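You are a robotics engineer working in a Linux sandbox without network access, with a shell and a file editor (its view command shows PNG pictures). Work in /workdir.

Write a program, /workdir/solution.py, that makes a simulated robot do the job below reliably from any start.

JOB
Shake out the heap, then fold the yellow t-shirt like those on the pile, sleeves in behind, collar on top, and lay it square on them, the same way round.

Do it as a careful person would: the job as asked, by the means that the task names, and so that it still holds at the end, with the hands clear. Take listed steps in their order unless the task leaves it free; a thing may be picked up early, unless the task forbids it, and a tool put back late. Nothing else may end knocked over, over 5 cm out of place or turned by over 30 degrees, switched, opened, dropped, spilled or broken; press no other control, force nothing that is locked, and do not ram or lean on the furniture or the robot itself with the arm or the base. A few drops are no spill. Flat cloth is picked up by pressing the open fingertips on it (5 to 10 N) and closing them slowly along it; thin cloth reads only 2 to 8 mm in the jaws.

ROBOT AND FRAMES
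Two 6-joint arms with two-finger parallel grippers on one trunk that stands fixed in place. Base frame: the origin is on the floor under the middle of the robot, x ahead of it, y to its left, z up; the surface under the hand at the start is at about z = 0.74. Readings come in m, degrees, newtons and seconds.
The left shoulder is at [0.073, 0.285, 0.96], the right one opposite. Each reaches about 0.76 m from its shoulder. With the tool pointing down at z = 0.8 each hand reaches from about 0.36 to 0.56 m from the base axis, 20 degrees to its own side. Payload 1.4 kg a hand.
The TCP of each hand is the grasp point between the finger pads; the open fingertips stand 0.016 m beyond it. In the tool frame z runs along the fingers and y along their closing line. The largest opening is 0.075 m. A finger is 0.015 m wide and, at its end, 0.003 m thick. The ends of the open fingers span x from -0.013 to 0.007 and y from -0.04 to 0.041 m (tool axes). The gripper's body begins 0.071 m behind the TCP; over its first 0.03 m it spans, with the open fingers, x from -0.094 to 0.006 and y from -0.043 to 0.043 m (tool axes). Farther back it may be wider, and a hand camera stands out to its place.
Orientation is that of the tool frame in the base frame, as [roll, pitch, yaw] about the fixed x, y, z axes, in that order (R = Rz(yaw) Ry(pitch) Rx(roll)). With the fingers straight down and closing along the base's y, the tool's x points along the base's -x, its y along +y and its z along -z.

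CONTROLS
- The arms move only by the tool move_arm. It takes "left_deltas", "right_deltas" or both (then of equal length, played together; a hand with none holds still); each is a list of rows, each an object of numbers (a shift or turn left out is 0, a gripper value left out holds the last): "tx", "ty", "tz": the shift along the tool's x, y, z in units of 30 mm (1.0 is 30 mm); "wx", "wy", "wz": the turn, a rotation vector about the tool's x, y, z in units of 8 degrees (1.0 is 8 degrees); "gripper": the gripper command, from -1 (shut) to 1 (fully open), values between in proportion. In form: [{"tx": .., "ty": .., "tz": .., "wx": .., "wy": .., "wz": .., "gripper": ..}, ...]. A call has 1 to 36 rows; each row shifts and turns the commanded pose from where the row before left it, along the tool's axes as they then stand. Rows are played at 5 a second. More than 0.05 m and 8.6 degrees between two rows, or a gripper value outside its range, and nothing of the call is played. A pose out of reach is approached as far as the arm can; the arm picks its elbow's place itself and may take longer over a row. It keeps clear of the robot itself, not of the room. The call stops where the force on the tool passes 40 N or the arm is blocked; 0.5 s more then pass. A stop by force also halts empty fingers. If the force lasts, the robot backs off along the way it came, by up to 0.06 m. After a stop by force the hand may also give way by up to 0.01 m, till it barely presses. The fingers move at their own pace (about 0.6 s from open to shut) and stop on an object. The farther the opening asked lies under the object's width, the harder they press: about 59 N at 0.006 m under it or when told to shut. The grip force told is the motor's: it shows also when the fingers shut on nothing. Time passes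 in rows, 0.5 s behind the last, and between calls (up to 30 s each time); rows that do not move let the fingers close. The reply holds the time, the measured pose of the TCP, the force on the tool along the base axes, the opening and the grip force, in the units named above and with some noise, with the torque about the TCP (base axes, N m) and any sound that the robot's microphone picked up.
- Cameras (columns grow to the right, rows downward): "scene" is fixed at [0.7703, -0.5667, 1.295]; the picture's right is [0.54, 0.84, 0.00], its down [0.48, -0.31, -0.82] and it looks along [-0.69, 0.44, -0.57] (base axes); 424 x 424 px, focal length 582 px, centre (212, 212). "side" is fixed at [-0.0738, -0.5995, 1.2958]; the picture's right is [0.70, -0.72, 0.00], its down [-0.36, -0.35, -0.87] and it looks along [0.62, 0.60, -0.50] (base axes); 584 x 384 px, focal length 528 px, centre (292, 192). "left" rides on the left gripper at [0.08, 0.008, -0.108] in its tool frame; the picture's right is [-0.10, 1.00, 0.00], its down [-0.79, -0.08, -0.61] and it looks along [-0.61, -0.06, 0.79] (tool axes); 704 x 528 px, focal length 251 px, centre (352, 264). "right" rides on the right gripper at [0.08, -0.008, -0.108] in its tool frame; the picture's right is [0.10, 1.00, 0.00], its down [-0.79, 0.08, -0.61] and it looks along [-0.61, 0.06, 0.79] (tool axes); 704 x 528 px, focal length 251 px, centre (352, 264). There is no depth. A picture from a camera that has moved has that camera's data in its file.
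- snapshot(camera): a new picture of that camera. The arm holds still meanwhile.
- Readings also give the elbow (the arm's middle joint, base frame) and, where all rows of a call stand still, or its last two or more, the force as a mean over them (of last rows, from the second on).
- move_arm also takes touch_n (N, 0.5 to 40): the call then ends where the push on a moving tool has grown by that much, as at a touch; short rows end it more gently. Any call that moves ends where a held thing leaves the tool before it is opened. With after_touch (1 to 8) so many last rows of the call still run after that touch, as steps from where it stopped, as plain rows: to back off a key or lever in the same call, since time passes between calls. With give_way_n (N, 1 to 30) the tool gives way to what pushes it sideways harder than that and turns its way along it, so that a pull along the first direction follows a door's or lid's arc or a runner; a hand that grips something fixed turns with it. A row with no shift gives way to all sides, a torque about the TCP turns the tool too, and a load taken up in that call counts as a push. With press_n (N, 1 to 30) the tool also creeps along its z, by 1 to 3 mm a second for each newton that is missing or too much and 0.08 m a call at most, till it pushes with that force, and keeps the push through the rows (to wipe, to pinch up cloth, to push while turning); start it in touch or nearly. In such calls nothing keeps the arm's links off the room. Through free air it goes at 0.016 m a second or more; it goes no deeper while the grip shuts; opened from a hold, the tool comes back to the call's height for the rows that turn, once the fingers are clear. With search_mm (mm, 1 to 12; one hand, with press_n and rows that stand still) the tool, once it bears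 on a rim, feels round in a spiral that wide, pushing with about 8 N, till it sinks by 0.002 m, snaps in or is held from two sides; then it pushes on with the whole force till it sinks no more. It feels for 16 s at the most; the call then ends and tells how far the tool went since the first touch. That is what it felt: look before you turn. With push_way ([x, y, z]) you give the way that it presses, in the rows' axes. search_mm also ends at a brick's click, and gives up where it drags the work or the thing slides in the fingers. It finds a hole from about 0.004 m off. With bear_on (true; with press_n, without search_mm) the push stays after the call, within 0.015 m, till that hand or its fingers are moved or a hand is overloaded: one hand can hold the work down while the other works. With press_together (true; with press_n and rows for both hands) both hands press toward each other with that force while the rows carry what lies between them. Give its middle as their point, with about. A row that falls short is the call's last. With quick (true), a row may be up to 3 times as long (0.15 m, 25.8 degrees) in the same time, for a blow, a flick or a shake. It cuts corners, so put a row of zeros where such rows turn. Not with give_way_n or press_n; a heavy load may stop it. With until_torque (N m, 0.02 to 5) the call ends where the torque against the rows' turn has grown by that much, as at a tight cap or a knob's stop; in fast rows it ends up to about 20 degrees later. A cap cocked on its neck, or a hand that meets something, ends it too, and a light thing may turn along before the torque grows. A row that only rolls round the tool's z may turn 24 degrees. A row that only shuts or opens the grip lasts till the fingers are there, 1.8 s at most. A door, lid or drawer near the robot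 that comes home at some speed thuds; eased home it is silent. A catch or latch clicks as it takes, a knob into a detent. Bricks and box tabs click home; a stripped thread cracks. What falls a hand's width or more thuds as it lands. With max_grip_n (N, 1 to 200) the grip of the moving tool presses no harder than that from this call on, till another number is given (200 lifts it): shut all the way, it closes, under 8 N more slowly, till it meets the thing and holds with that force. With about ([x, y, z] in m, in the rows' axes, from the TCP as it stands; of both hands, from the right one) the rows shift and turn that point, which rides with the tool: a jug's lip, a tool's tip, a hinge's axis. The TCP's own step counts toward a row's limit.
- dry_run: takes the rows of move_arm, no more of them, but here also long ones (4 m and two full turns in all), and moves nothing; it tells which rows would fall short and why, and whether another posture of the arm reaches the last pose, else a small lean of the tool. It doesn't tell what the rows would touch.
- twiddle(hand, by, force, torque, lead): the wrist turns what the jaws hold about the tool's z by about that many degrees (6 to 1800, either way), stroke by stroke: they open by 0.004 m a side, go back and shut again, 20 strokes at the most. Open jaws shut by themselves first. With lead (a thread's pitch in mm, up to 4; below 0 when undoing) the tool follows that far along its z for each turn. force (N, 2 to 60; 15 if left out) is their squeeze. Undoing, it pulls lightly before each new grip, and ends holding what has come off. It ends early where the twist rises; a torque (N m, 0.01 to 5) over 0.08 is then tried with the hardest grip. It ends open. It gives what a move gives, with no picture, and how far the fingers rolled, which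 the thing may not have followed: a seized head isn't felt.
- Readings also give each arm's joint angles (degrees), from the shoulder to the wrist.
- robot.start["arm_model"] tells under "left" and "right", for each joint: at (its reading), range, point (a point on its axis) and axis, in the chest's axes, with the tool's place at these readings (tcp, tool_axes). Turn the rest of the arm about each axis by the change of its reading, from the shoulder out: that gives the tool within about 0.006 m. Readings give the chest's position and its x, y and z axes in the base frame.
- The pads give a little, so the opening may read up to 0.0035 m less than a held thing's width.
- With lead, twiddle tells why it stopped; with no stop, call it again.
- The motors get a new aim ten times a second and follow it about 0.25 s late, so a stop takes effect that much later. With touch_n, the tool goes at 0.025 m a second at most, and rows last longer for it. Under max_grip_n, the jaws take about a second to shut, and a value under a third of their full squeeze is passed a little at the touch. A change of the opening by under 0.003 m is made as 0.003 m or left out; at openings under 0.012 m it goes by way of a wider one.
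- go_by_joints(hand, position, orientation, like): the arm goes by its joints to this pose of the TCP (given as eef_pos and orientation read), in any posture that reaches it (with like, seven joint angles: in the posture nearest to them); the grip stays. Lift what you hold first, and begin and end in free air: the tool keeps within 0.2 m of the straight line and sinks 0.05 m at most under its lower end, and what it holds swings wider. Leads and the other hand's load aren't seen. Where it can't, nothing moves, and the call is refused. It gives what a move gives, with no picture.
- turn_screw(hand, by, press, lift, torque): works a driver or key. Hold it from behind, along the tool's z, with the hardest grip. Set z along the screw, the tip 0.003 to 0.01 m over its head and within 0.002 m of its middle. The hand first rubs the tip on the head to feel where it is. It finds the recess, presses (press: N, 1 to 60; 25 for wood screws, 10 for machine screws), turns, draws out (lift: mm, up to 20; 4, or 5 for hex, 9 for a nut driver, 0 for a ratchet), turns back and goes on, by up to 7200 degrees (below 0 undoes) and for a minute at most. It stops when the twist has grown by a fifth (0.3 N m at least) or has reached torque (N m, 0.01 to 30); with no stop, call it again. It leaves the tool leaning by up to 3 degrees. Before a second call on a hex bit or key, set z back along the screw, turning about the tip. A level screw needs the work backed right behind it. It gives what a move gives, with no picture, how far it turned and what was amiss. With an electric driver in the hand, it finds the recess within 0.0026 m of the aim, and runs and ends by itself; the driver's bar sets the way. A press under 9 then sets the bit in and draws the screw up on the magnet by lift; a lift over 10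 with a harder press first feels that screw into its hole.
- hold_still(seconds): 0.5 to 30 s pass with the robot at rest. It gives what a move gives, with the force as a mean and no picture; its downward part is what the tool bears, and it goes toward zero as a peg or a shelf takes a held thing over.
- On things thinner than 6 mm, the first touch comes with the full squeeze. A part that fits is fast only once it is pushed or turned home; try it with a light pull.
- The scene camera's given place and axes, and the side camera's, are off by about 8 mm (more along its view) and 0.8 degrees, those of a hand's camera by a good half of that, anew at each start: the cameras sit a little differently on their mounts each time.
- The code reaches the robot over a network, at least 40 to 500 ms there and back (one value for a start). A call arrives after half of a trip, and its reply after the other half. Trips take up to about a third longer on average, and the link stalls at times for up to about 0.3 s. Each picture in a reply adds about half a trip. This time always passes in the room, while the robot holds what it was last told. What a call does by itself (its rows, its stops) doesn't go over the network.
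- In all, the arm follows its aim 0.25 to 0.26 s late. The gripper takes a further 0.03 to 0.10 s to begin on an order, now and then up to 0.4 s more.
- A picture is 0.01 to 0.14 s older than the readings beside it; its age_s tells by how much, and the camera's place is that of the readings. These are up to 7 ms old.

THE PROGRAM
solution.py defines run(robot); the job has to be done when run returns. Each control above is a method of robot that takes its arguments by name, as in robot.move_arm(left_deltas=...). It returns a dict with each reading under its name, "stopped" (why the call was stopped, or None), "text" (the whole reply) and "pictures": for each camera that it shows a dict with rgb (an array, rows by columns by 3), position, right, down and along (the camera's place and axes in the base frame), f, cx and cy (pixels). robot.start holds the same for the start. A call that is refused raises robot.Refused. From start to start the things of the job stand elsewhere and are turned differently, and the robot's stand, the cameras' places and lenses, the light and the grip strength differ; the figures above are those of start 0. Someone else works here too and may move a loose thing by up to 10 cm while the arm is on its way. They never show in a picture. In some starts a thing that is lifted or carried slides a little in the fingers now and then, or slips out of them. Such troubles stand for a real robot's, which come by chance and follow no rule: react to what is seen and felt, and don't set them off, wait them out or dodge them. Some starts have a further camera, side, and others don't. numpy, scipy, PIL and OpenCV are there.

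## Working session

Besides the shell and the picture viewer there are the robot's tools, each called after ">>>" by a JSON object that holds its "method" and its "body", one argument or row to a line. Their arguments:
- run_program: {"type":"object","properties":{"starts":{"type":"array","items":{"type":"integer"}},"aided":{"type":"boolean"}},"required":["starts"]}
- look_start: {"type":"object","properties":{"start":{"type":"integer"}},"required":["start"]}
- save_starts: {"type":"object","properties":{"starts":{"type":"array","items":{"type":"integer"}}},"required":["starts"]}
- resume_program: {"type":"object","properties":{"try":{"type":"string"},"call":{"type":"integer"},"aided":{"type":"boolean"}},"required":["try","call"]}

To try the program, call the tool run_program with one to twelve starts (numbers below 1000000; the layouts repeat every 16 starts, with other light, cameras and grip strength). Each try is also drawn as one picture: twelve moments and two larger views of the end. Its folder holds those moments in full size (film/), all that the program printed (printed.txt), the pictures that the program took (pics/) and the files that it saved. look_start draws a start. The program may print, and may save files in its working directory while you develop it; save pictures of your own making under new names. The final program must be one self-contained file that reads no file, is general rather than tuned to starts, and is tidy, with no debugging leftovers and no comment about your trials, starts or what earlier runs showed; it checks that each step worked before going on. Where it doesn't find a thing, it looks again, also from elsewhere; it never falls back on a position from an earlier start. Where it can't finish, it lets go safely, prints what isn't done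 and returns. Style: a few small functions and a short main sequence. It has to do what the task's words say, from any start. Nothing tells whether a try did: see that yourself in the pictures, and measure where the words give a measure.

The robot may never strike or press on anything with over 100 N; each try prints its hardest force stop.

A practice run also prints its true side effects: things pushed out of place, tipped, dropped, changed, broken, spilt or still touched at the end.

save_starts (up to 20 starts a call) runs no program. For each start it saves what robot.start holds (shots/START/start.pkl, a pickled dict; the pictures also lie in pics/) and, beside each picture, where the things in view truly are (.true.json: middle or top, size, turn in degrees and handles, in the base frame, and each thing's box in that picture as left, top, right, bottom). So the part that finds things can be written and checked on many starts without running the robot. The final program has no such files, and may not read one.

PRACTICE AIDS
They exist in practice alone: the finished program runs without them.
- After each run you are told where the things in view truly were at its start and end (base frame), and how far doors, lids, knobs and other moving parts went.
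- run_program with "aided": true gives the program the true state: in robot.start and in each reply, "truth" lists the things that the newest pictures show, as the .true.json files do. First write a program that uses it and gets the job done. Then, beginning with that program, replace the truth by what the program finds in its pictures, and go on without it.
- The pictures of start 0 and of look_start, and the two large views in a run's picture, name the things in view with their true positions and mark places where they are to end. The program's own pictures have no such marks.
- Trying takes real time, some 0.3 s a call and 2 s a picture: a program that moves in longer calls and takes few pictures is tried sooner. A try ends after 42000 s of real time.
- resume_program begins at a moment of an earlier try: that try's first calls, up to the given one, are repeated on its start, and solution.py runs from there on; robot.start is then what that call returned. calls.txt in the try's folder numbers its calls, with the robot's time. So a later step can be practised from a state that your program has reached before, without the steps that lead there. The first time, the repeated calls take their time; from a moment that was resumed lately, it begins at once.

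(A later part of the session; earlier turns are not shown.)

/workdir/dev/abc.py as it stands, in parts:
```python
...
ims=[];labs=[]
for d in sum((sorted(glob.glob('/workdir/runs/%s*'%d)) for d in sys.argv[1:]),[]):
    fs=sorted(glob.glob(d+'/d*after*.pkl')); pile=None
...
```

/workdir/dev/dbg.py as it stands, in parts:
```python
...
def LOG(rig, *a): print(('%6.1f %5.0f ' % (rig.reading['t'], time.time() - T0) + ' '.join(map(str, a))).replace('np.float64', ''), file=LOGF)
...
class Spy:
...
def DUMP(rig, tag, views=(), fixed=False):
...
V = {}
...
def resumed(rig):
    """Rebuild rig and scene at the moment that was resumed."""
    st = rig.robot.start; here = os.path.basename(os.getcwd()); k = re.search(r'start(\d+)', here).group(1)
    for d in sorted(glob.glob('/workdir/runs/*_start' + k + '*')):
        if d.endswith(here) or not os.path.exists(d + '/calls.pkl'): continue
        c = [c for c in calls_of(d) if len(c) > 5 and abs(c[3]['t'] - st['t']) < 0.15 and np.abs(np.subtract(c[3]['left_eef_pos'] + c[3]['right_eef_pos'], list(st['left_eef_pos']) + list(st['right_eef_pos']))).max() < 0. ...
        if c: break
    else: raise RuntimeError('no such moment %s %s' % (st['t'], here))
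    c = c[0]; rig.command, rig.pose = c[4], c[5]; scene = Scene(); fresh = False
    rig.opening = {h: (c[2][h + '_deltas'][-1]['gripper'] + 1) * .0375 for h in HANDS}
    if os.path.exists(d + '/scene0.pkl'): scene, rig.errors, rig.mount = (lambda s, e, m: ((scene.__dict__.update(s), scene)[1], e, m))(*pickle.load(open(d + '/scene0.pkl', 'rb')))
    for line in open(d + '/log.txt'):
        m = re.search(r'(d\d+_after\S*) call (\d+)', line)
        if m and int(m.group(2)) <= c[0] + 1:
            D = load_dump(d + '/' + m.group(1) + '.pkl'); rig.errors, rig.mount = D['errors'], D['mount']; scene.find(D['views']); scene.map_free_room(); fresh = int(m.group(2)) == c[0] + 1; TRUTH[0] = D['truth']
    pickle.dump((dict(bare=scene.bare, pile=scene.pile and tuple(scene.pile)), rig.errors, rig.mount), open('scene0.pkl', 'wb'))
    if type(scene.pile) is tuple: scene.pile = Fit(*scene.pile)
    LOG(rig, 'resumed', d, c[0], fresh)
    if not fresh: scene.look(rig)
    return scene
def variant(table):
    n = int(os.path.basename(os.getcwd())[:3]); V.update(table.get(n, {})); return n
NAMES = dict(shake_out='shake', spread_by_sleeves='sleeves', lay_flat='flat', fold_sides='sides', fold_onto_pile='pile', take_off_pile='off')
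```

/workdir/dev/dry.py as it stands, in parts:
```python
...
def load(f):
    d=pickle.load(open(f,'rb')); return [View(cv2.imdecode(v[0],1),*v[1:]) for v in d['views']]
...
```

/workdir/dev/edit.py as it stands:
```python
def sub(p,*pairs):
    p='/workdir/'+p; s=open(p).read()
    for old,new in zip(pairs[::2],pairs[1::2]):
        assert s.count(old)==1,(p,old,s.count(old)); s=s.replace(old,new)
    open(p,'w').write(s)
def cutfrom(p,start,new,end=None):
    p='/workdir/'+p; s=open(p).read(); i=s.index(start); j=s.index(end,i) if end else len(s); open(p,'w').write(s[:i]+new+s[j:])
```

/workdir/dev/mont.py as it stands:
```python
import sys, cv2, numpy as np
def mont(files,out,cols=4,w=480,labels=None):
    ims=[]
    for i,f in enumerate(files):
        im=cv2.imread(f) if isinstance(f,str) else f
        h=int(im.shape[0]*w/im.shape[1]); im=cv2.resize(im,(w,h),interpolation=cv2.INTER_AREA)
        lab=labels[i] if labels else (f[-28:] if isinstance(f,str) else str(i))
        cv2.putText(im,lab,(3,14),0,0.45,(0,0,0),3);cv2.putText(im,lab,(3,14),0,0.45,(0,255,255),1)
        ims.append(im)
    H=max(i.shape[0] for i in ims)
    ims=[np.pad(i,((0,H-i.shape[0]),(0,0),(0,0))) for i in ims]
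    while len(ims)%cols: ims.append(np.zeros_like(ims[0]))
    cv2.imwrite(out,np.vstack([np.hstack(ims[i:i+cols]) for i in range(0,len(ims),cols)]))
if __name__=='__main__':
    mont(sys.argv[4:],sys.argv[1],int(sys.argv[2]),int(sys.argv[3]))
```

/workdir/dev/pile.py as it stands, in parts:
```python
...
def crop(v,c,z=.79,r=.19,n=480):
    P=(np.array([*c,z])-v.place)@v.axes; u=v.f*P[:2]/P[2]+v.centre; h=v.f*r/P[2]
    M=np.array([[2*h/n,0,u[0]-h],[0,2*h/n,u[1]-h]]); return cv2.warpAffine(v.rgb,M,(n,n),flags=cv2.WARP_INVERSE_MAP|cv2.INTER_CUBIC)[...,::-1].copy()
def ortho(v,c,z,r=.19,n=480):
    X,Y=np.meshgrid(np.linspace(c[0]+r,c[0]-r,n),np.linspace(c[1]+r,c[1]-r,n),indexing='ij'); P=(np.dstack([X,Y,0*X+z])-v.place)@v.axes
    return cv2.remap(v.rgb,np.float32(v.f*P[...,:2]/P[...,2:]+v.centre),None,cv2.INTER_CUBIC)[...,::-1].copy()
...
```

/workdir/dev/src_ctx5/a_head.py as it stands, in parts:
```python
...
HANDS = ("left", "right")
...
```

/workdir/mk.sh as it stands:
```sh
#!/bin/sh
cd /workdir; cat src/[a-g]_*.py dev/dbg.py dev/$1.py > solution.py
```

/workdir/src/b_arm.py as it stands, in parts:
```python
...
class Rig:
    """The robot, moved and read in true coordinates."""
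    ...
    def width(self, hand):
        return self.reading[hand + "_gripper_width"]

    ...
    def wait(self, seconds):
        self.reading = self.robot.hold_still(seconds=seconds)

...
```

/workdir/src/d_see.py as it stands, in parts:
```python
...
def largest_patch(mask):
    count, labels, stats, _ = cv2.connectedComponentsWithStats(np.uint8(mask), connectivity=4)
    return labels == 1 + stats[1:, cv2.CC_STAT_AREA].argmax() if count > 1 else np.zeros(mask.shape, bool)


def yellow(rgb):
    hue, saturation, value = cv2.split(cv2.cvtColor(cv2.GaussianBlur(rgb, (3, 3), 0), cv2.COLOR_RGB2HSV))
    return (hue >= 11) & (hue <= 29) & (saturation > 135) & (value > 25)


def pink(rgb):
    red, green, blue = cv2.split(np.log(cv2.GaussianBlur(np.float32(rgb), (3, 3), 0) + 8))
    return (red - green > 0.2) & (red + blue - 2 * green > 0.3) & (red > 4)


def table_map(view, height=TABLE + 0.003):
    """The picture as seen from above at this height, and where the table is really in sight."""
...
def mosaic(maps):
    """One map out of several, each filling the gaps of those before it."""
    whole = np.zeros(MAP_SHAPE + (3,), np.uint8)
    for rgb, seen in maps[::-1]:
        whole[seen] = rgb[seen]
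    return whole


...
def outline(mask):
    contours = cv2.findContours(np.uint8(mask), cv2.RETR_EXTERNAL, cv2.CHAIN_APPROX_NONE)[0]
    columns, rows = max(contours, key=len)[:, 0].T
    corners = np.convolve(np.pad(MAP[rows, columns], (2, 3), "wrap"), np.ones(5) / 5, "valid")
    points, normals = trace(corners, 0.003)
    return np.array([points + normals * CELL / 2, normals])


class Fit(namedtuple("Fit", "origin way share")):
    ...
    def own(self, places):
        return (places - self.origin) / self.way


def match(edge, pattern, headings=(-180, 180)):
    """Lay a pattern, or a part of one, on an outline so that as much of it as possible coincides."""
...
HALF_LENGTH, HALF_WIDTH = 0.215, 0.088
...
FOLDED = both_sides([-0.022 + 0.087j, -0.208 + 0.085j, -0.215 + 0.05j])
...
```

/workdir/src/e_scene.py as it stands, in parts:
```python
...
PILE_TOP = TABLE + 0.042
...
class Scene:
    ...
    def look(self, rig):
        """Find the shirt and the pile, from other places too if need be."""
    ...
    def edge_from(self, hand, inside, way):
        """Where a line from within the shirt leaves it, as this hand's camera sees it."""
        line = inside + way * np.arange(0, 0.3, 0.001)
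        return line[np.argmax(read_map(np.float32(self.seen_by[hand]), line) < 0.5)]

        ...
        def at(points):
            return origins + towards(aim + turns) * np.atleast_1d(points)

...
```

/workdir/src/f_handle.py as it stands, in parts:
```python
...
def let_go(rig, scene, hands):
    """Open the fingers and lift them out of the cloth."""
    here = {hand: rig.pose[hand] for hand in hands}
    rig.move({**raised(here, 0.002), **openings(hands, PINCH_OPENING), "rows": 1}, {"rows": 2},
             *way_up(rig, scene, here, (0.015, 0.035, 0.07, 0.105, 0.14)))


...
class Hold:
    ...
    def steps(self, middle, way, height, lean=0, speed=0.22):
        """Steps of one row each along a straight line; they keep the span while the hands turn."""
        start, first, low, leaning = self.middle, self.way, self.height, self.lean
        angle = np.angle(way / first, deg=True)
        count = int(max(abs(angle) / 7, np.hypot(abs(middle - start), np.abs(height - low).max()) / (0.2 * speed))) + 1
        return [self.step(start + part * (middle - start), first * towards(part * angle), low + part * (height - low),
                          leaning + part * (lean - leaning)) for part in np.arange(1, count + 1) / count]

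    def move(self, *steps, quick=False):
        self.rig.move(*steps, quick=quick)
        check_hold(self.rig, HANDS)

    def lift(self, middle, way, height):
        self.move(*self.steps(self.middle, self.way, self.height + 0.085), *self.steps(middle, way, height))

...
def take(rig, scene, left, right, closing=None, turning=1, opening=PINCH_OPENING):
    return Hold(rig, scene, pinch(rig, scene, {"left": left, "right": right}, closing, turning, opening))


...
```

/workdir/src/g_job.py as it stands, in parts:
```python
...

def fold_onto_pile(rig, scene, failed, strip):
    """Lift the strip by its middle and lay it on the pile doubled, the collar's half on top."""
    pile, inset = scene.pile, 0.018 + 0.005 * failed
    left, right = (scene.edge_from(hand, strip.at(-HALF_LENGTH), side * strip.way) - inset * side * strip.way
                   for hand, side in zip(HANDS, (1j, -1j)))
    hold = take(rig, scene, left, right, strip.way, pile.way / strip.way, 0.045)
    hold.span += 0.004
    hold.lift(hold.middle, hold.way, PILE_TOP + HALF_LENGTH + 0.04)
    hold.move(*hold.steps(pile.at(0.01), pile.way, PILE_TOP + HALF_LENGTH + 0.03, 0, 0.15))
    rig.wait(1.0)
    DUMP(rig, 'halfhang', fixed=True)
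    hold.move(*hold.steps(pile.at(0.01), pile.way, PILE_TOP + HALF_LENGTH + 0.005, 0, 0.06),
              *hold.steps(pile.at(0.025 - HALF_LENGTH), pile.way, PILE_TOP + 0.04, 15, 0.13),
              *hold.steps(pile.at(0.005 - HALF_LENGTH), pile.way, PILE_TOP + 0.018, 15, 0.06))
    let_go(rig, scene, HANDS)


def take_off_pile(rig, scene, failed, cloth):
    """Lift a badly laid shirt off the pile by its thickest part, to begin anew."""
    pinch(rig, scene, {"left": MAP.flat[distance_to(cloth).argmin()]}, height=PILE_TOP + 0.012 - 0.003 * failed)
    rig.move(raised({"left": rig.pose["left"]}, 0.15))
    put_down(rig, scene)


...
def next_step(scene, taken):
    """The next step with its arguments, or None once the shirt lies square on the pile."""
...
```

View /workdir/dev/m2.png

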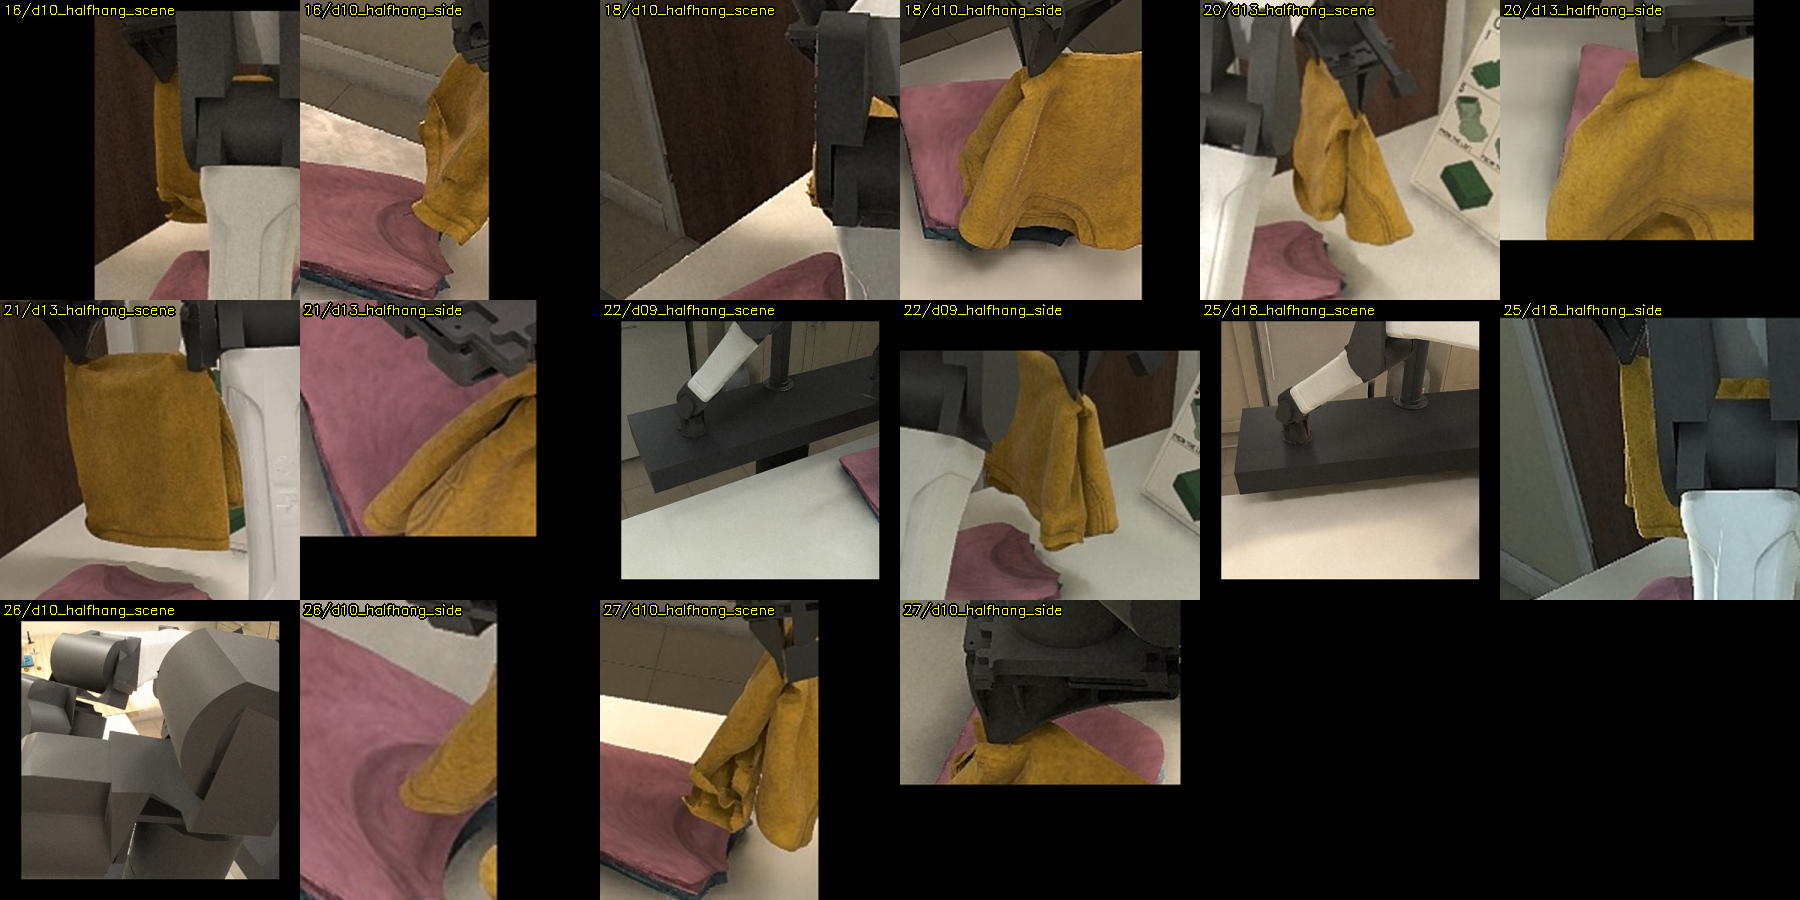

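View /workdir/dev/m1.png

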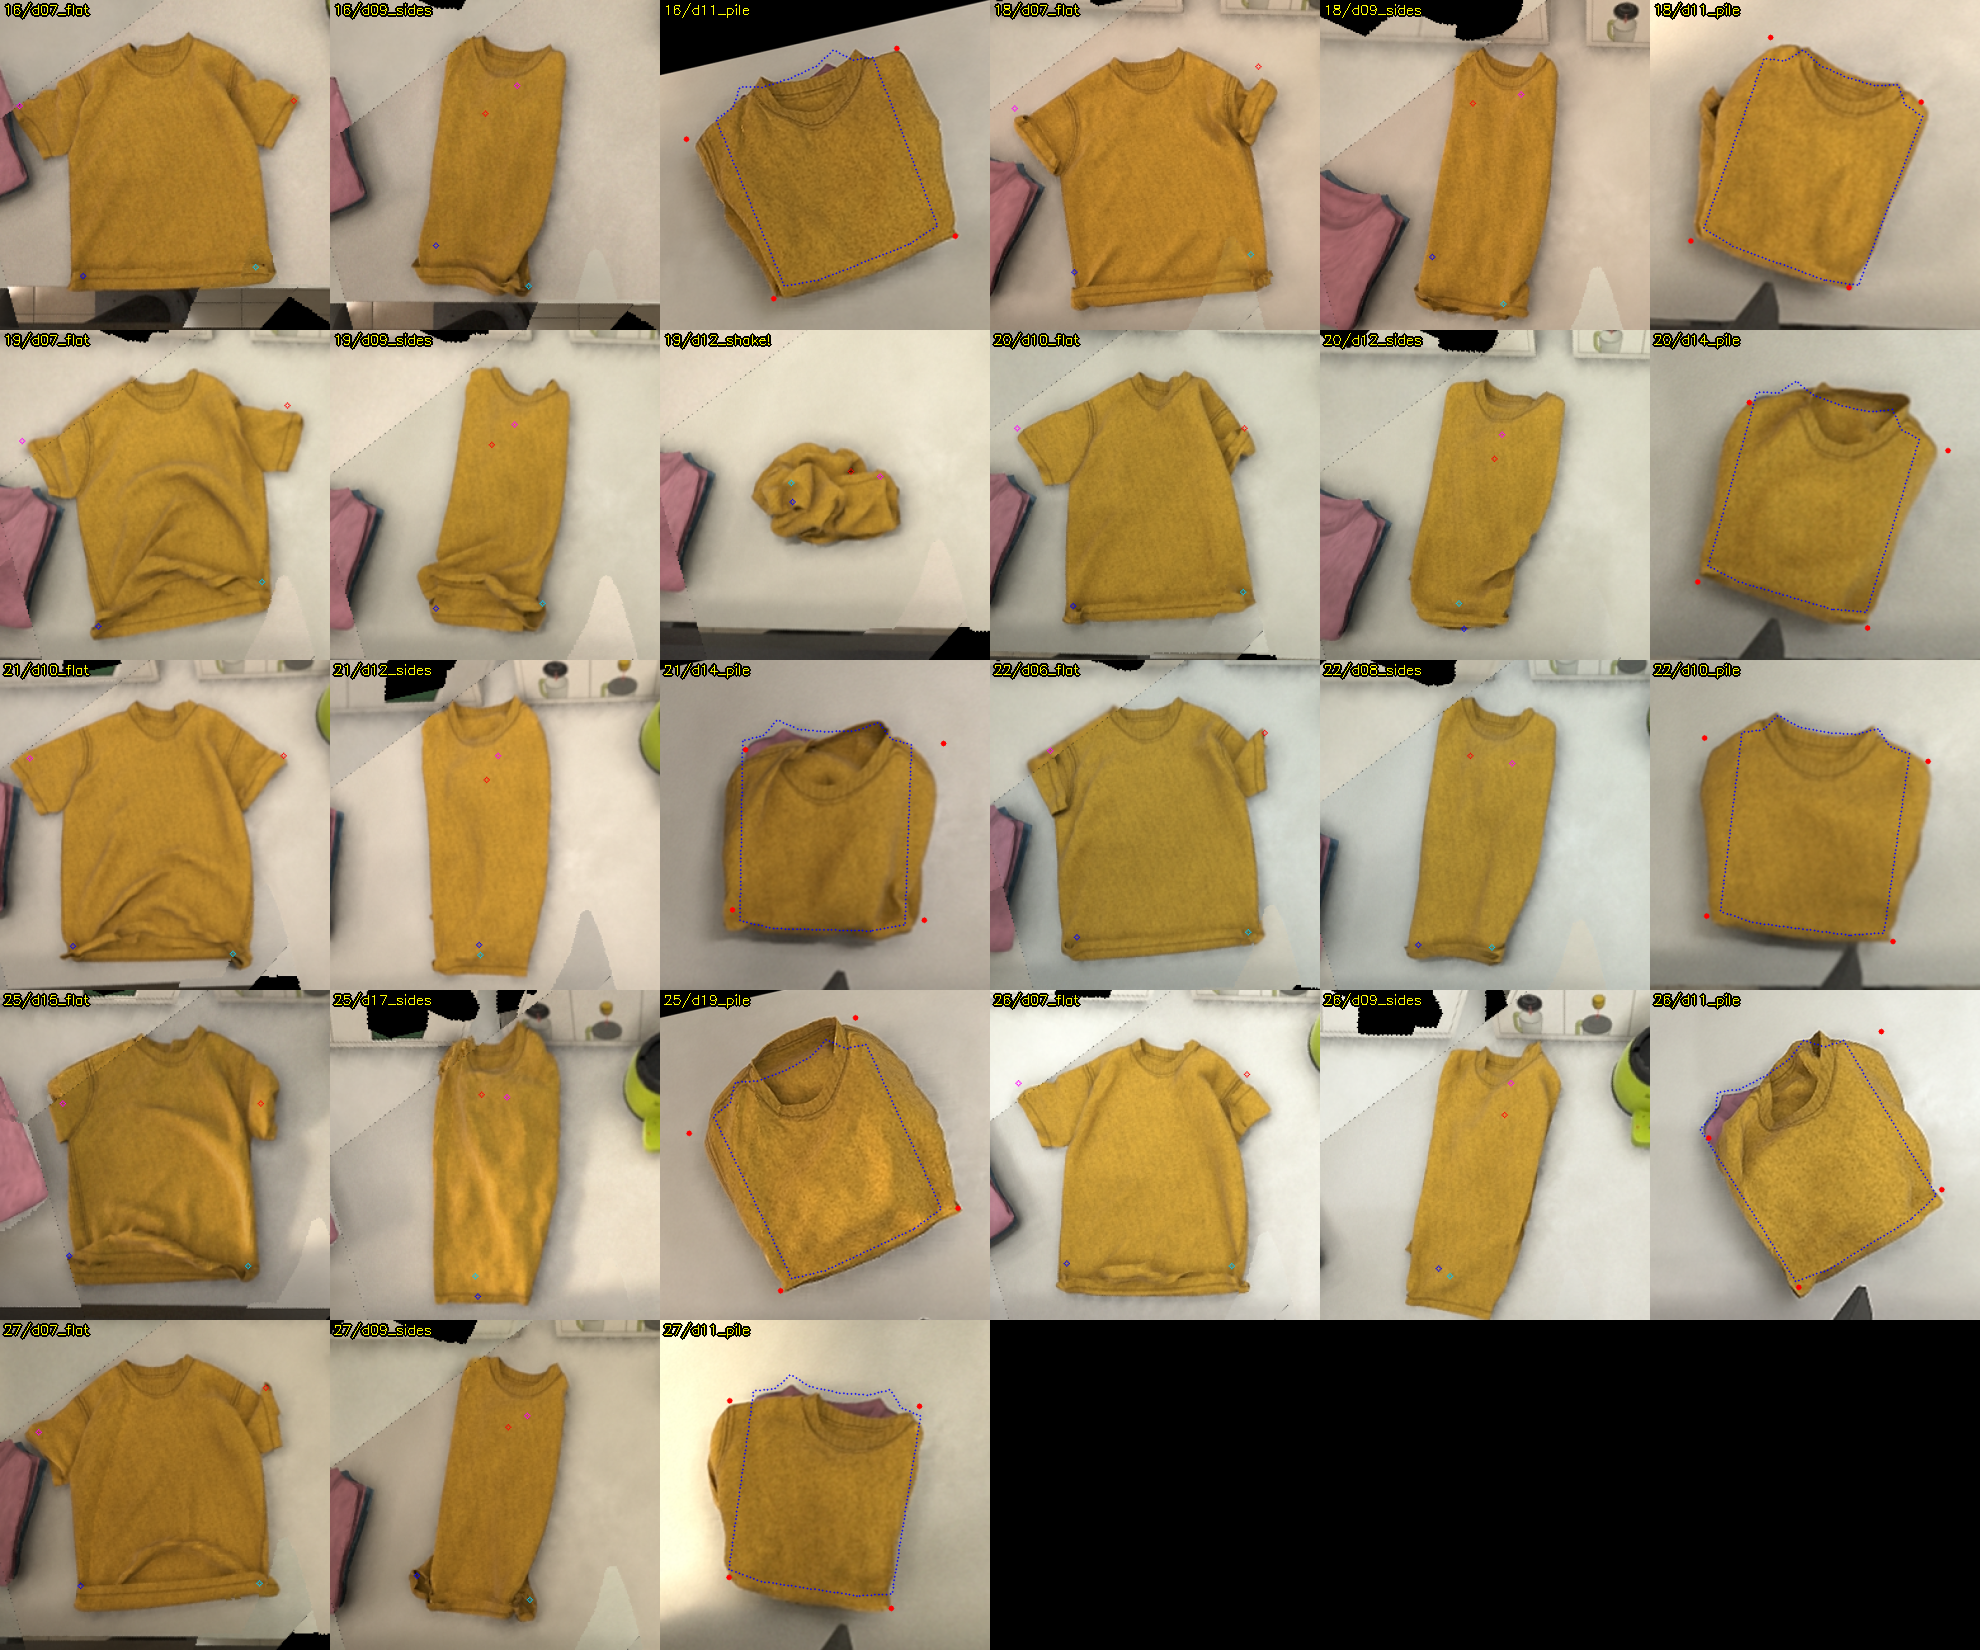

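```bash
cd /workdir && for k in 16 18 20 21 22 25 26 27; do echo "== $k"; grep -A8 "after_sides " runs/025_start$k/log.txt | grep -E "after_sides|pressed|shut|after_pile|strained" | sed -E 's/ open .* top / top /' | cut -c1-220; done; python3 - <<'E'
import sys; sys.path.insert(0,'/workdir/dev')
from show import *
for f in sorted(glob.glob('/workdir/runs/025*/d*after_pile.pkl'))[:3]: print(pickle.load(open(f,'rb'))['truth'])
E
cat dev/dry.py dev/dry.sh dev/pile.py
```

```text
== 16
 255.1  2435 d09_after_sides call 118 top 0.797
 261.8  2448 pressed {'left': ((12.1), 2.9, [0.413, -0.147, 0.74, 16.284, -15.844, -43.214]), 'right': ((7.6), 8.4, [0.39, -0.296, 0.74, -0.014, 6.897, -89.94])}
 265.1  2507 shut [('left', 0.005), ('right', 0.0041)]
 292.0  2794 d11_after_pile call 132 top 0.82
== 18
 239.8  2425 d09_after_sides call 123 top 0.777
 248.2  2441 pressed {'left': ((17.9), 3.7, [0.426, -0.163, 0.74, 21.174, -20.846, -42.624]), 'right': ((7.9), 8.5, [0.404, -0.297, 0.74, 1.872, 16.744, 83.546])}
 251.6  2504 shut [('left', 0.0046), ('right', 0.0051)]
 279.7  2759 d11_after_pile call 137 top 0.816
== 20
 369.0  3596 d12_after_sides call 156 top 0.775
 378.2  3610 pressed {'left': ((7.7), 2.2, [0.423, -0.152, 0.74, 17.677, -23.636, -51.504]), 'right': ((4.6), 3.3, [0.39, -0.287, 0.74, 2.771, 7.977, 70.82])}
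 383.4  3673 shut [('left', 0.0037), ('right', 0.0039)]
 415.3  3838 d14_after_pile call 171 top 0.825
== 21
 338.2  3233 d12_after_sides call 155 top 0.776
 344.9  3245 pressed {'left': ((15.0), 1.7, [0.418, -0.164, 0.74, 21.051, -14.599, -33.306]), 'right': ((7.0), 6.8, [0.412, -0.318, 0.74, -1.113, 5.979, -79.398])}
 348.4  3292 shut [('left', 0.0042), ('right', 0.0046)]
 375.7  3493 d14_after_pile call 169 top 0.832
== 22
 193.5  1870 d08_after_sides call 103 top 0.78
 202.1  1889 pressed {'left': ((14.6), 4.9, [0.42, -0.159, 0.74, 19.02, -21.24, -46.509]), 'right': ((6.4), 8.2, [0.398, -0.302, 0.74, 2.95, 13.765, 77.86])}
 205.1  1958 shut [('left', 0.0046), ('right', 0.0059)]
 233.8  2295 d10_after_pile call 117 top 0.82
== 25
 447.0  4071 d17_after_sides call 200 top 0.778
 453.8  4080 pressed {'left': ((11.8), 2.1, [0.422, -0.115, 0.74, 12.526, -10.807, -40.279]), 'right': ((7.4), 6.6, [0.416, -0.278, 0.74, -0.191, 3.674, -86.989])}
 467.0  4176 shut [('left', 0.0039), ('right', 0.0031)]
 494.8  4312 d19_after_pile call 214 top 0.822
== 26
 240.2  2390 d09_after_sides call 117 top 0.781
 246.5  2407 pressed {'left': ((14.1), 1.7, [0.439, -0.178, 0.74, 26.23, -22.402, -37.853]), 'right': ((9.4), 7.8, [0.411, -0.31, 0.74, 0.112, 7.322, -90.908])}
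 250.3  2478 shut [('left', 0.0037), ('right', 0.0037)]
 277.1  2747 d11_after_pile call 131 top 0.831
== 27
 274.4  2532 d09_after_sides call 124 top 0.789
 283.5  2550 pressed {'left': ((16.2), 2.7, [0.427, -0.151, 0.74, 18.405, -21.269, -47.535]), 'right': ((6.6), 4.7, [0.404, -0.287, 0.74, 2.412, 12.362, 78.961])}
 286.8  2609 shut [('left', 0.0034), ('right', 0.0061)]
 318.7  2889 d11_after_pile call 138 top 0.828
{'name': 'yellow t-shirt', 'centre': [0.422, 0.066, 0.794], 'corners': [[0.298, 0.126, 0.79], [0.362, -0.061, 0.805], [0.556, -0.001, 0.799], [0.462, 0.216, 0.777]], 'top_z': 0.82, 'own_corners': [[0.441, 0.196, 0.753], [0.48, -0.022, 0.754], [0.476, 0.06, 0.794], [0.484, 0.123, 0.785]], 'lies_open': 0.34, 'neck': [0.535, 0.088, 0.783]}
{'name': 'yellow t-shirt', 'centre': [0.334, 0.049, 0.792], 'corners': [[0.208, -0.012, 0.798], [0.399, -0.086, 0.796], [0.466, 0.069, 0.78], [0.256, 0.151, 0.795]], 'top_z': 0.816, 'own_corners': [[0.422, 0.147, 0.742], [0.378, -0.051, 0.789], [0.379, 0.04, 0.785], [0.427, 0.035, 0.784]], 'lies_open': 0.32, 'neck': [0.439, -0.005, 0.783]}
{'name': 'yellow t-shirt', 'centre': [0.329, 0.029, 0.796], 'corners': [[0.208, -0.018, 0.799], [0.391, -0.101, 0.779], [0.441, 0.104, 0.786], [0.256, 0.157, 0.793]], 'top_z': 0.825, 'own_corners': [[0.364, 0.032, 0.783], [0.368, 0.008, 0.791], [0.373, -0.003, 0.783], [0.393, 0.031, 0.786]], 'lies_open': 0.33, 'neck': [0.454, -0.023, 0.796]}
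"""Chain the ops on a kinematic stand-in (no cloth) in saved scenes; report strain along all rows."""
import pickle,sys,os,glob,time,numpy as np
from scipy.spatial.transform import Rotation as Rot
os.makedirs('/tmp/dry',exist_ok=True); os.chdir('/tmp/dry')
exec(compile(open('/workdir/solution.py').read(),'solution.py','exec'))
def load(f):
    d=pickle.load(open(f,'rb')); return [View(cv2.imdecode(v[0],1),*v[1:]) for v in d['views']]
class R:
    class Refused(Exception): pass
    def __init__(s,st): s.start=st; s.r=dict(st); s.n=0; s.worst=(0,); s.rows=[]
    def move_arm(s,quick=False,**kw):
        r=dict(s.r); s.n+=1
        for i in range(len(kw['left_deltas'])):
            J={}
            for h in HANDS:
                w=kw[h+'_deltas'][i]; p=np.array(r[h+'_eef_pos']); A=Rot.from_euler('xyz',r[h+'_orientation'],degrees=True).as_matrix()
                t=np.array([w['tx'],w['ty'],w['tz']])*.03; o=np.array([w['wx'],w['wy'],w['wz']])*8; k=3 if quick else 1
                assert np.linalg.norm(t)<=.05*k and np.linalg.norm(o)<=8.6*k
                p=p+A@t; A=A@Rot.from_rotvec(o,degrees=True).as_matrix(); P=pose_of(h,p+A@TCP_TO_TIP,A); J[h]=joints_for(h,P); s.rows.append((h,P))
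                r[h+'_eef_pos']=list(p); r[h+'_orientation']=list(Rot.from_matrix(A).as_euler('xyz',degrees=True)); r[h+'_gripper_width']=max(.003,(w['gripper']+1)*.0375)
            e=strain(rig,scene,J); j=int(e.argmax())
            if e[j]>s.worst[0]: s.worst=(round(float(e[j]),3),('arm%d-%d'%divmod(j,16) if j<256 else 'trunk%d-%d'%divmod(j-256,8) if j<272 else 'room%d-%d'%divmod(j-272,7) if j<286 else 'joint%d'%(j-286)),'call',s.n,s.rows[-2][1].round(2).tolist(),s.rows[-1][1].round(2).tolist())
        span=np.linalg.norm(np.subtract(r['left_eef_pos'],r['right_eef_pos'])); r['right_wrist_force']=[0,10.*(span>(.385 if abs(r["left_eef_pos"][1]-r["right_eef_pos"][1])<.25 else .46)),0]
        r['text']=''; r['t']+=.2*len(kw['left_deltas'])+.7; s.r=r; return r
    def hold_still(s,seconds): return s.r
    def snapshot(s,camera): return dict(pictures={camera:s.start['pictures'][camera]})
DUMP=lambda *a,**k:None
places=[]; _bp=Scene.best_place
def best_place(*a):
    p=_bp(*a); places.append(p); c=(p.at(np.array(a[1]))-MAP_CORNER)/CELL; cv2.polylines(IM[-1],[np.int32(np.c_[c.imag,c.real])],True,{10:(255,0,0),5:(0,0,255)}.get(a[2],(0,150,0)),2); return p
Scene.best_place=best_place
def setshirt(fit,side):
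    c=(fit.at(np.array(mirrored(side)+COLLAR+side))-MAP_CORNER)/CELL; scene.shirt=cv2.fillPoly(np.zeros(MAP_SHAPE,np.uint8),[np.int32(np.round(np.c_[c.imag,c.real]))],1)>0; scene.seen_by=dict.fromkeys(HANDS,scene.shirt); return fit
WHOLE=SLEEVE+[HEM_END]; NARROW=[-.027+.09j,-.41+.09j]
IM=[]
def trailing_end(rig,scene,hand,way): return flat(rig.pose['right' if hand=='left' else 'left'])+way*.25
verbose='-v' in sys.argv
for s in [a for a in sys.argv[1:] if a[0]!='-'] or (0,1,2,3,4,5,6,7,8,10,11,14):
    robot=R(pickle.load(open(f'/workdir/shots/{s}/start.pkl','rb'))); rig=Rig(robot); scene=Scene()
    v=load(f'/workdir/runs/004_start{s}/d02_heap.pkl')[::-1]+load(f'/workdir/runs/004_start{s}/d01_pile.pkl'); scene.find(v); scene.map_free_room(); scene.find=lambda v:True; scene.map_free_room=lambda:None; RIG[0]=rig
    scene.on_cloth=lambda p:p; IM.append(mosaic(scene.maps)[...,::-1].copy())
    def op(name,f):
        scene.look(rig); w=robot.worst if robot.worst[0]>.008 else ''; robot.worst=(0,); robot.n=0; t=rig.reading['t']; c=time.process_time(); n=len(places)
        try: f(); e=''
        except Interrupted as x: e=repr(x)
        p=places[-1]
        if e or w or robot.worst[0]>(.0125 if 'trunk' in str(robot.worst) else .006) or '-a' in sys.argv: print(s,name,'sim %.0f cpu %.1f'%(rig.reading['t']-t,time.process_time()-c),'' if len(places)==n else 'place %s %d cost %.3f'%(np.round(p.origin,2),np.angle(p.way,deg=1),p.share**.5),robot.worst if robot.worst[0]>.006 else robot.worst[0],e,w and ('LOOK',w)); robot.worst=(0,)
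    op('shake',lambda:shake_out(rig,scene,0,0)); P=places[-1]
    if verbose:
        op('sleeveL',lambda:spread_by_sleeves(rig,scene,0,Fit(P.at(.2-.14j),P.way*towards(-43),1),1))
        op('sleeveR',lambda:spread_by_sleeves(rig,scene,0,Fit(P.at(.17+.16j),P.way*towards(50),1),-1))
    op('flat',lambda:lay_flat(rig,scene,0,setshirt(Fit(P.at(.32-.42),-P.way,1),WHOLE))); P=places[-1]
    if verbose: op('flat2',lambda:lay_flat(rig,scene,0,setshirt(Fit(P.at(.41),P.way,1),WHOLE)))
    for c in (1,): op("sides%s"%c,lambda:fold_sides(rig,scene,0,setshirt(Fit(P.at(.395),P.way,1),WHOLE)))
    P=places[-1]
    for c in (0,): op("pile%d"%c,lambda:fold_onto_pile(rig,scene,0,setshirt(Fit(P.at(.4),P.way,1),NARROW)))
    op('off',lambda:take_off_pile(rig,scene,0,scene.to_pile<0))

sys.path.insert(0,'/workdir/dev'); from mont import mont
mont([i[40:390,60:560][::-1,::-1].copy() for i in IM],'/workdir/dev/m%d.png'%(1+(sys.argv[1]=='6')),4,400)
#!/bin/sh
cd /workdir; export OMP_NUM_THREADS=1 OPENBLAS_NUM_THREADS=1
python3 dev/dry.py 0 1 2 3 4 5 $@ > /tmp/d1.txt 2>&1 & python3 dev/dry.py 6 7 8 10 11 14 $@ > /tmp/d2.txt 2>&1; wait; cut -c1-210 /tmp/d1.txt /tmp/d2.txt
import sys; sys.path.insert(0,'/workdir/dev')
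from show import *
def crop(v,c,z=.79,r=.19,n=480):
    P=(np.array([*c,z])-v.place)@v.axes; u=v.f*P[:2]/P[2]+v.centre; h=v.f*r/P[2]
    M=np.array([[2*h/n,0,u[0]-h],[0,2*h/n,u[1]-h]]); return cv2.warpAffine(v.rgb,M,(n,n),flags=cv2.WARP_INVERSE_MAP|cv2.INTER_CUBIC)[...,::-1].copy()
def ortho(v,c,z,r=.19,n=480):
    X,Y=np.meshgrid(np.linspace(c[0]+r,c[0]-r,n),np.linspace(c[1]+r,c[1]-r,n),indexing='ij'); P=(np.dstack([X,Y,0*X+z])-v.place)@v.axes
    return cv2.remap(v.rgb,np.float32(v.f*P[...,:2]/P[...,2:]+v.centre),None,cv2.INTER_CUBIC)[...,::-1].copy()
if __name__=='__main__':
    ims=[]
    for f in sys.argv[1:]:
        d=load(f); t=d['truth']; print(t); c=t['centre'][:2]
        ims+=[ortho(v,c,.795) for v in d['views']]
    mont(ims,'/workdir/dev/m1.png',3,480)
```

```bash
cd /workdir && cp -r src dev/src_ctx6 && cat > dev/exp8.py <<'E'

def main(rig):
    n = variant(eval(open('/workdir/dev/variant.txt').read()))
    scene = resumed(rig); LOG(rig, V)
    for k in range(V.get('steps', 1)):
        step = next_step(scene, [None])
        if step is None or step[0].__name__ in V.get('not', ('shake_out', 'take_off_pile')): break
        step[0](rig, scene, V.get('failed', 0), *step[1:])
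        scene.look(rig); DUMP(rig, 'after_' + NAMES[step[0].__name__], scene.views)
    LOG(rig, next_step(scene, [None]) and 'more')
def run(robot):
    rig = RIG[0] = Rig(Spy(robot))
    try: main(rig)
    except Exception as e:
        LOG(rig, traceback.format_exc()); print(repr(e)[:150])
E
python3 - <<'E'
exec(open('dev/edit.py').read())
cutfrom('src/g_job.py','def fold_onto_pile','''def fold_onto_pile(rig, scene, failed, strip):
    """Lift the strip by its middle and lay it on the pile doubled, the collar's half on top."""
    pile, inset, opening = scene.pile, V.get('inset', 0.03) + 0.005 * failed, V.get('open', 0.07)
    left, right = (scene.edge_from(hand, strip.at(-HALF_LENGTH), side * strip.way) - inset * side * strip.way
                   for hand, side in zip(HANDS, (1j, -1j)))
    hold = take(rig, scene, left, right, strip.way, pile.way / strip.way, opening)
    hold.span += V.get('more', 0.004)
    length = HALF_LENGTH + 0.022 - opening / 2
    hold.lift(hold.middle, hold.way, PILE_TOP + length + 0.04)
    DUMP(rig, 'halfup', fixed=True)
    hold.move(*hold.steps(pile.at(0.01), pile.way, PILE_TOP + length + 0.03, 0, 0.15))
    rig.wait(1.0)
    LOG(rig, 'held', [(h, rig.width(h)) for h in HANDS])
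    hold.move(*hold.steps(pile.at(0.01), pile.way, PILE_TOP + length + 0.005, 0, 0.06),
              *hold.steps(pile.at(0.025 - length), pile.way, PILE_TOP + 0.04, 15, 0.13),
              *hold.steps(pile.at(0.005 - length), pile.way, PILE_TOP + 0.018, 15, 0.06))
    let_go(rig, scene, HANDS)


''','def take_off_pile')
E
cat > dev/variant.txt <<'E'
{26: dict(inset=.033, open=.072), 27: dict(inset=.02, open=.072)}
E
./mk.sh exp8; dev/dry.sh; grep -n "" runs/025_start22/calls.txt | sed -n 100,106p | cut -c1-150
```

```text
1 pile0 sim 24 cpu 1.5  (0.008, 'arm11-11', 'call', 6, [0.27, 0.27, 0.8, 6.46, -29.1, -111.52], [0.21, 0.16, 0.81, 5.22, 17.8, -22.58])  
6 sides1 sim 27 cpu 1.6 place (0.24-0.2j) -10 cost 0.001 (0.01, 'room1-2', 'call', 11, [0.23, -0.13, 0.77, 20.85, -23.57, 72.04], [0.64, -0.19, 0.77, 27.43, -11.48, -25.1])  
100:100 186.4 s snapshot
101:101 186.5 s snapshot
102:102 193.5 s move_arm
103:103 193.6 s snapshot
104:104 202.1 s move_arm
105:105 205.1 s move_arm
106:106 207.5 s move_arm
```

>>> {"method": "resume_program", "body": {
  "try": "025_start22",
  "call": 102,
  "aided": true
}}

```text
start 22: the program ran to its end; ended at 238 s after 14 calls; force stops 0; side effects: none; picture: runs/026_start22/film.png
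truly, at the start (base frame, m): yellow t-shirt middle [0.366, -0.305, 0.772], its own corners (two of the hem, then the upper outer ends) [[0.37, -0.384, 0.741], [0.362, -0.312, 0.741], [0.464, -0.255, 0.741], [0.289, -0.36, 0.741]], the middle of its top edge [0.388, -0.221, 0.745], 21% lying open; folded pink t-shirt middle [0.34, 0.098, 0.771], turned -97.0 degrees; folded blue t-shirt middle [0.35, 0.094, 0.75], turned -100.0 degrees
truly, at the end (base frame, m): yellow t-shirt middle [0.324, 0.106, 0.793], its own corners (two of the hem, then the upper outer ends) [[0.4, 0.217, 0.759], [0.395, 0.064, 0.789], [0.387, 0.09, 0.785], [0.381, 0.088, 0.796]], the middle of its top edge [0.437, 0.081, 0.783], 33% lying open; folded pink t-shirt middle [0.34, 0.098, 0.771], turned -97.0 degrees; folded blue t-shirt middle [0.35, 0.094, 0.75], turned -100.0 degrees
```

>>> {"method": "resume_program", "body": {
  "try": "025_start22",
  "call": 102,
  "aided": true
}}

```text
start 22: the program ran to its end; ended at 237 s after 14 calls; force stops 0; side effects: none; picture: runs/027_start22/film.png
truly, at the start (base frame, m): yellow t-shirt middle [0.366, -0.305, 0.772], its own corners (two of the hem, then the upper outer ends) [[0.37, -0.384, 0.741], [0.362, -0.312, 0.741], [0.464, -0.255, 0.741], [0.289, -0.36, 0.741]], the middle of its top edge [0.388, -0.221, 0.745], 21% lying open; folded pink t-shirt middle [0.34, 0.098, 0.771], turned -97.0 degrees; folded blue t-shirt middle [0.35, 0.094, 0.75], turned -100.0 degrees
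truly, at the end (base frame, m): yellow t-shirt middle [0.328, 0.109, 0.795], its own corners (two of the hem, then the upper outer ends) [[0.395, 0.188, 0.766], [0.391, 0.04, 0.788], [0.392, 0.098, 0.788], [0.399, 0.117, 0.783]], the middle of its top edge [0.438, 0.092, 0.783], 32% lying open; folded pink t-shirt middle [0.34, 0.098, 0.771], turned -97.0 degrees; folded blue t-shirt middle [0.35, 0.094, 0.75], turned -100.0 degrees
```

```bash
cd /workdir && cat > dev/fin.py <<'E'
"""fin.py RUN...: final fold (top view, oblique view, hanging) with true measures"""
import sys; sys.path.insert(0,'/workdir/dev')
from pile import *
import re,os
ims=[];labs=[]
def zoom(f):
    im=cv2.imread(f); m=largest_patch(yellow(im[...,::-1].copy())); y,x=np.nonzero(m if m.sum()>50 else ~m); c=((x.min()+x.max())/2,(y.min()+y.max())/2); h=max(np.ptp(x),np.ptp(y))*.5+25; n=480
    return cv2.warpAffine(im,np.array([[2*h/n,0,c[0]-h],[0,2*h/n,c[1]-h]]),(n,n),flags=cv2.WARP_INVERSE_MAP|cv2.INTER_CUBIC)
brief='-b' in sys.argv
for d in sum((sorted(glob.glob('/workdir/runs/%s*'%d)) for d in sys.argv[1:] if d[0]!='-'),[]):
    k=re.search(r'start(\d+)',d).group(1); D=load(sorted(glob.glob('/workdir/runs/*_start%s/d01_after_None.pkl'%k))[-1]); pile=match(outline(largest_patch(pink(mosaic([table_map(v,.775) for v in D['views'][::-1]])))),FOLDED)
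    if not brief: print(d[-11:],*[re.sub(r'^ *\S+ +\S+ ','',l).strip() for l in open(d+'/log.txt') if re.search(r"shut|held|stray| \{'[a-z]+': \d|Error|Interr",l) and 'pressed' not in l],sep=' | ')
    for g in sorted(glob.glob(d+'/d*after_pile.pkl')):
        D=load(g); m=pile.at(-.107); im=ortho(D['views'][2],(m.real,m.imag),.795,.16); P=lambda p:(int(240-(p-m).imag/.32*480),int(240-(p-m).real/.32*480))
        for p in pile.at(FOLDED[0]): cv2.circle(im,P(p),1,(255,0,0),-1)
        t=D['truth']
        if t:
            for p in t['corners']: cv2.circle(im,P(complex(*p[:2])),4,(0,0,255),-1)
            c=np.array([pile.own(complex(*p[:2])) for p in t['corners']+[t['neck']]+t['own_corners'][:2]]); print('  ',g[-30:-15],'corners,neck,hem mm',[(round(p.real*1e3),round(p.imag*1e3)) for p in c],'hem z',[p[2] for p in t['own_corners'][:2]],'top',t['top_z'],'open',t['lies_open'])
        js=[j for j in sorted(glob.glob(d+'/d%02d_*.jpg'%(int(os.path.basename(g)[1:3])-1)))]
        row=[im,crop(D['views'][0],(m.real,m.imag),.79,.16)]+([] if brief else ([zoom(j) for j in js]+[im*0]*2)[:2]); ims+=row; labs+=[g[14:17]+' '+g.split('start')[-1][:6]]+['']*(len(row)-1)
mont(ims,'/workdir/dev/m1.png',6 if brief else 4,310 if brief else 360,labs)
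E
python3 dev/fin.py 026 027
```

```text
026_start22 | {'inset': 0.033, 'open': 0.072} | strip stray 0.021 (-0.011+0.006j) | shut [('left', 0.0057), ('right', 0.0062)] | held [('left', 0.0057), ('right', 0.0062)] | pile stray 0.037
   026_start22/d02 corners,neck,hem mm [(-217, -89), (-20, -103), (-19, 101), (-218, 97), (-6, -5), (-61, 125), (-46, -27)] hem z [0.759, 0.789] top 0.816 open 0.33
027_start22 | {'inset': 0.02, 'open': 0.072} | strip stray 0.021 (-0.011+0.006j) | shut [('left', 0.0065), ('right', 0.0067)] | held [('left', 0.0062), ('right', 0.0067)] | pile stray 0.033
   027_start22/d02 corners,neck,hem mm [(-214, -93), (-16, -94), (-24, 108), (-218, 94), (-7, 6), (-62, 96), (-47, -51)] hem z [0.766, 0.788] top 0.816 open 0.32
```

View /workdir/dev/m1.png

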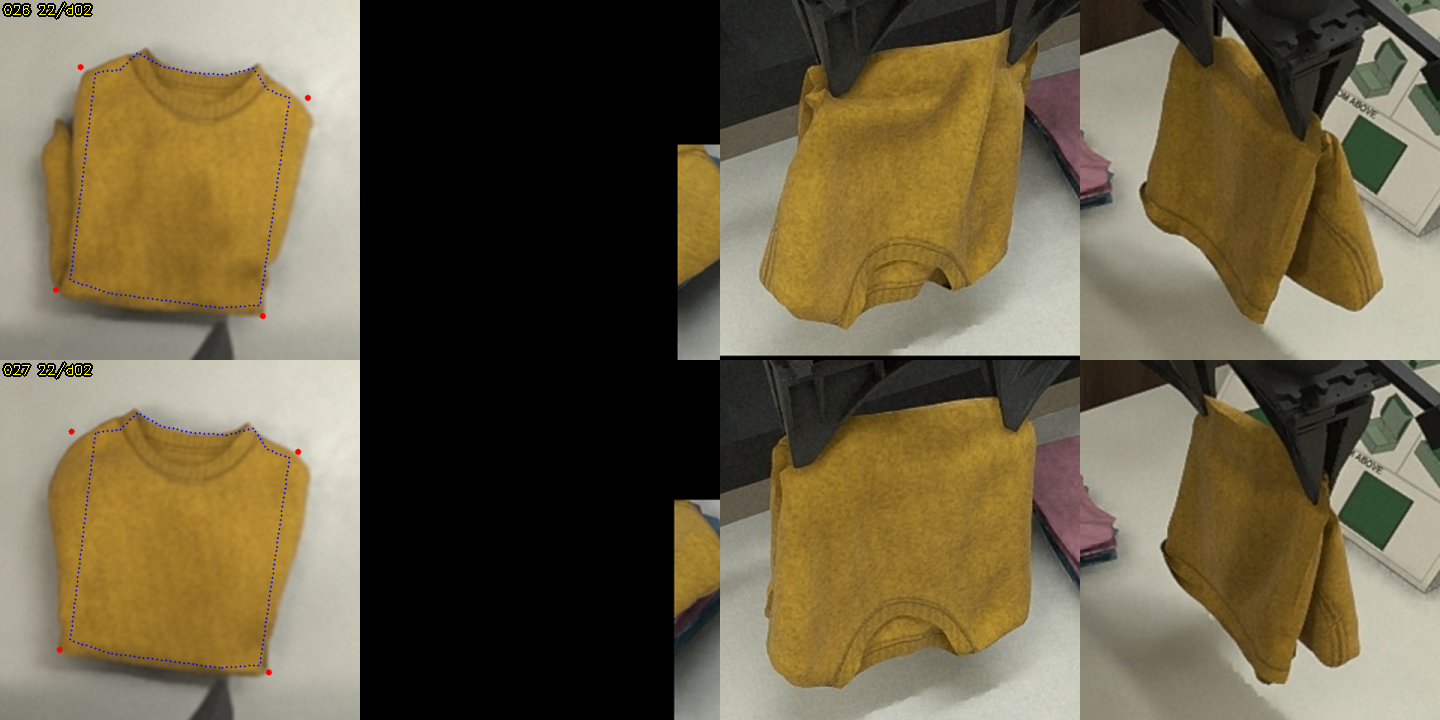

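```bash
cd /workdir && cat > dev/variant.txt <<'E'
{28: dict(inset=.011, open=.074), 29: dict(inset=.02, open=.074, more=.016)}
E
python3 - <<'E'
exec(open('dev/edit.py').read())
sub('dev/fin.py',"crop(D['views'][0],(m.real,m.imag),.79,.16)","crop(D['views'][1],(m.real,m.imag),.79,.16)",
"        t=D['truth']\n","        t=D['truth']; o=pile.own(outline(largest_patch(yellow(table_map(D['views'][2],.792)[0])))[0]); print('   sides',[(round(s.max()*1e3),round(s.min()*1e3)) for s in (o.imag[abs(o.real-a)<.012] for a in (-.04,-.07,-.12,-.19))],'ends',round(o.real.min()*1e3),round(o.real.max()*1e3),'fill %.2f'%(cv2.contourArea(np.float32(np.c_[o.real,o.imag]))/np.ptp(o.real)/np.ptp(o.imag)))\n")
E
```

```text
(no output)
```

>>> {"method": "resume_program", "body": {
  "try": "025_start22",
  "call": 102,
  "aided": true
}}

```text
start 22: the program ran to its end; ended at 238 s after 15 calls; force stops 0; side effects: none; picture: runs/028_start22/film.png
truly, at the start (base frame, m): yellow t-shirt middle [0.366, -0.305, 0.772], its own corners (two of the hem, then the upper outer ends) [[0.37, -0.384, 0.741], [0.362, -0.312, 0.741], [0.464, -0.255, 0.741], [0.289, -0.36, 0.741]], the middle of its top edge [0.388, -0.221, 0.745], 21% lying open; folded pink t-shirt middle [0.34, 0.098, 0.771], turned -97.0 degrees; folded blue t-shirt middle [0.35, 0.094, 0.75], turned -100.0 degrees
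truly, at the end (base frame, m): yellow t-shirt middle [0.331, 0.104, 0.796], its own corners (two of the hem, then the upper outer ends) [[0.406, 0.199, 0.761], [0.398, 0.054, 0.791], [0.379, 0.105, 0.787], [0.412, 0.107, 0.783]], the middle of its top edge [0.441, 0.07, 0.783], 31% lying open; folded pink t-shirt middle [0.34, 0.098, 0.771], turned -97.0 degrees; folded blue t-shirt middle [0.35, 0.094, 0.75], turned -100.0 degrees
```

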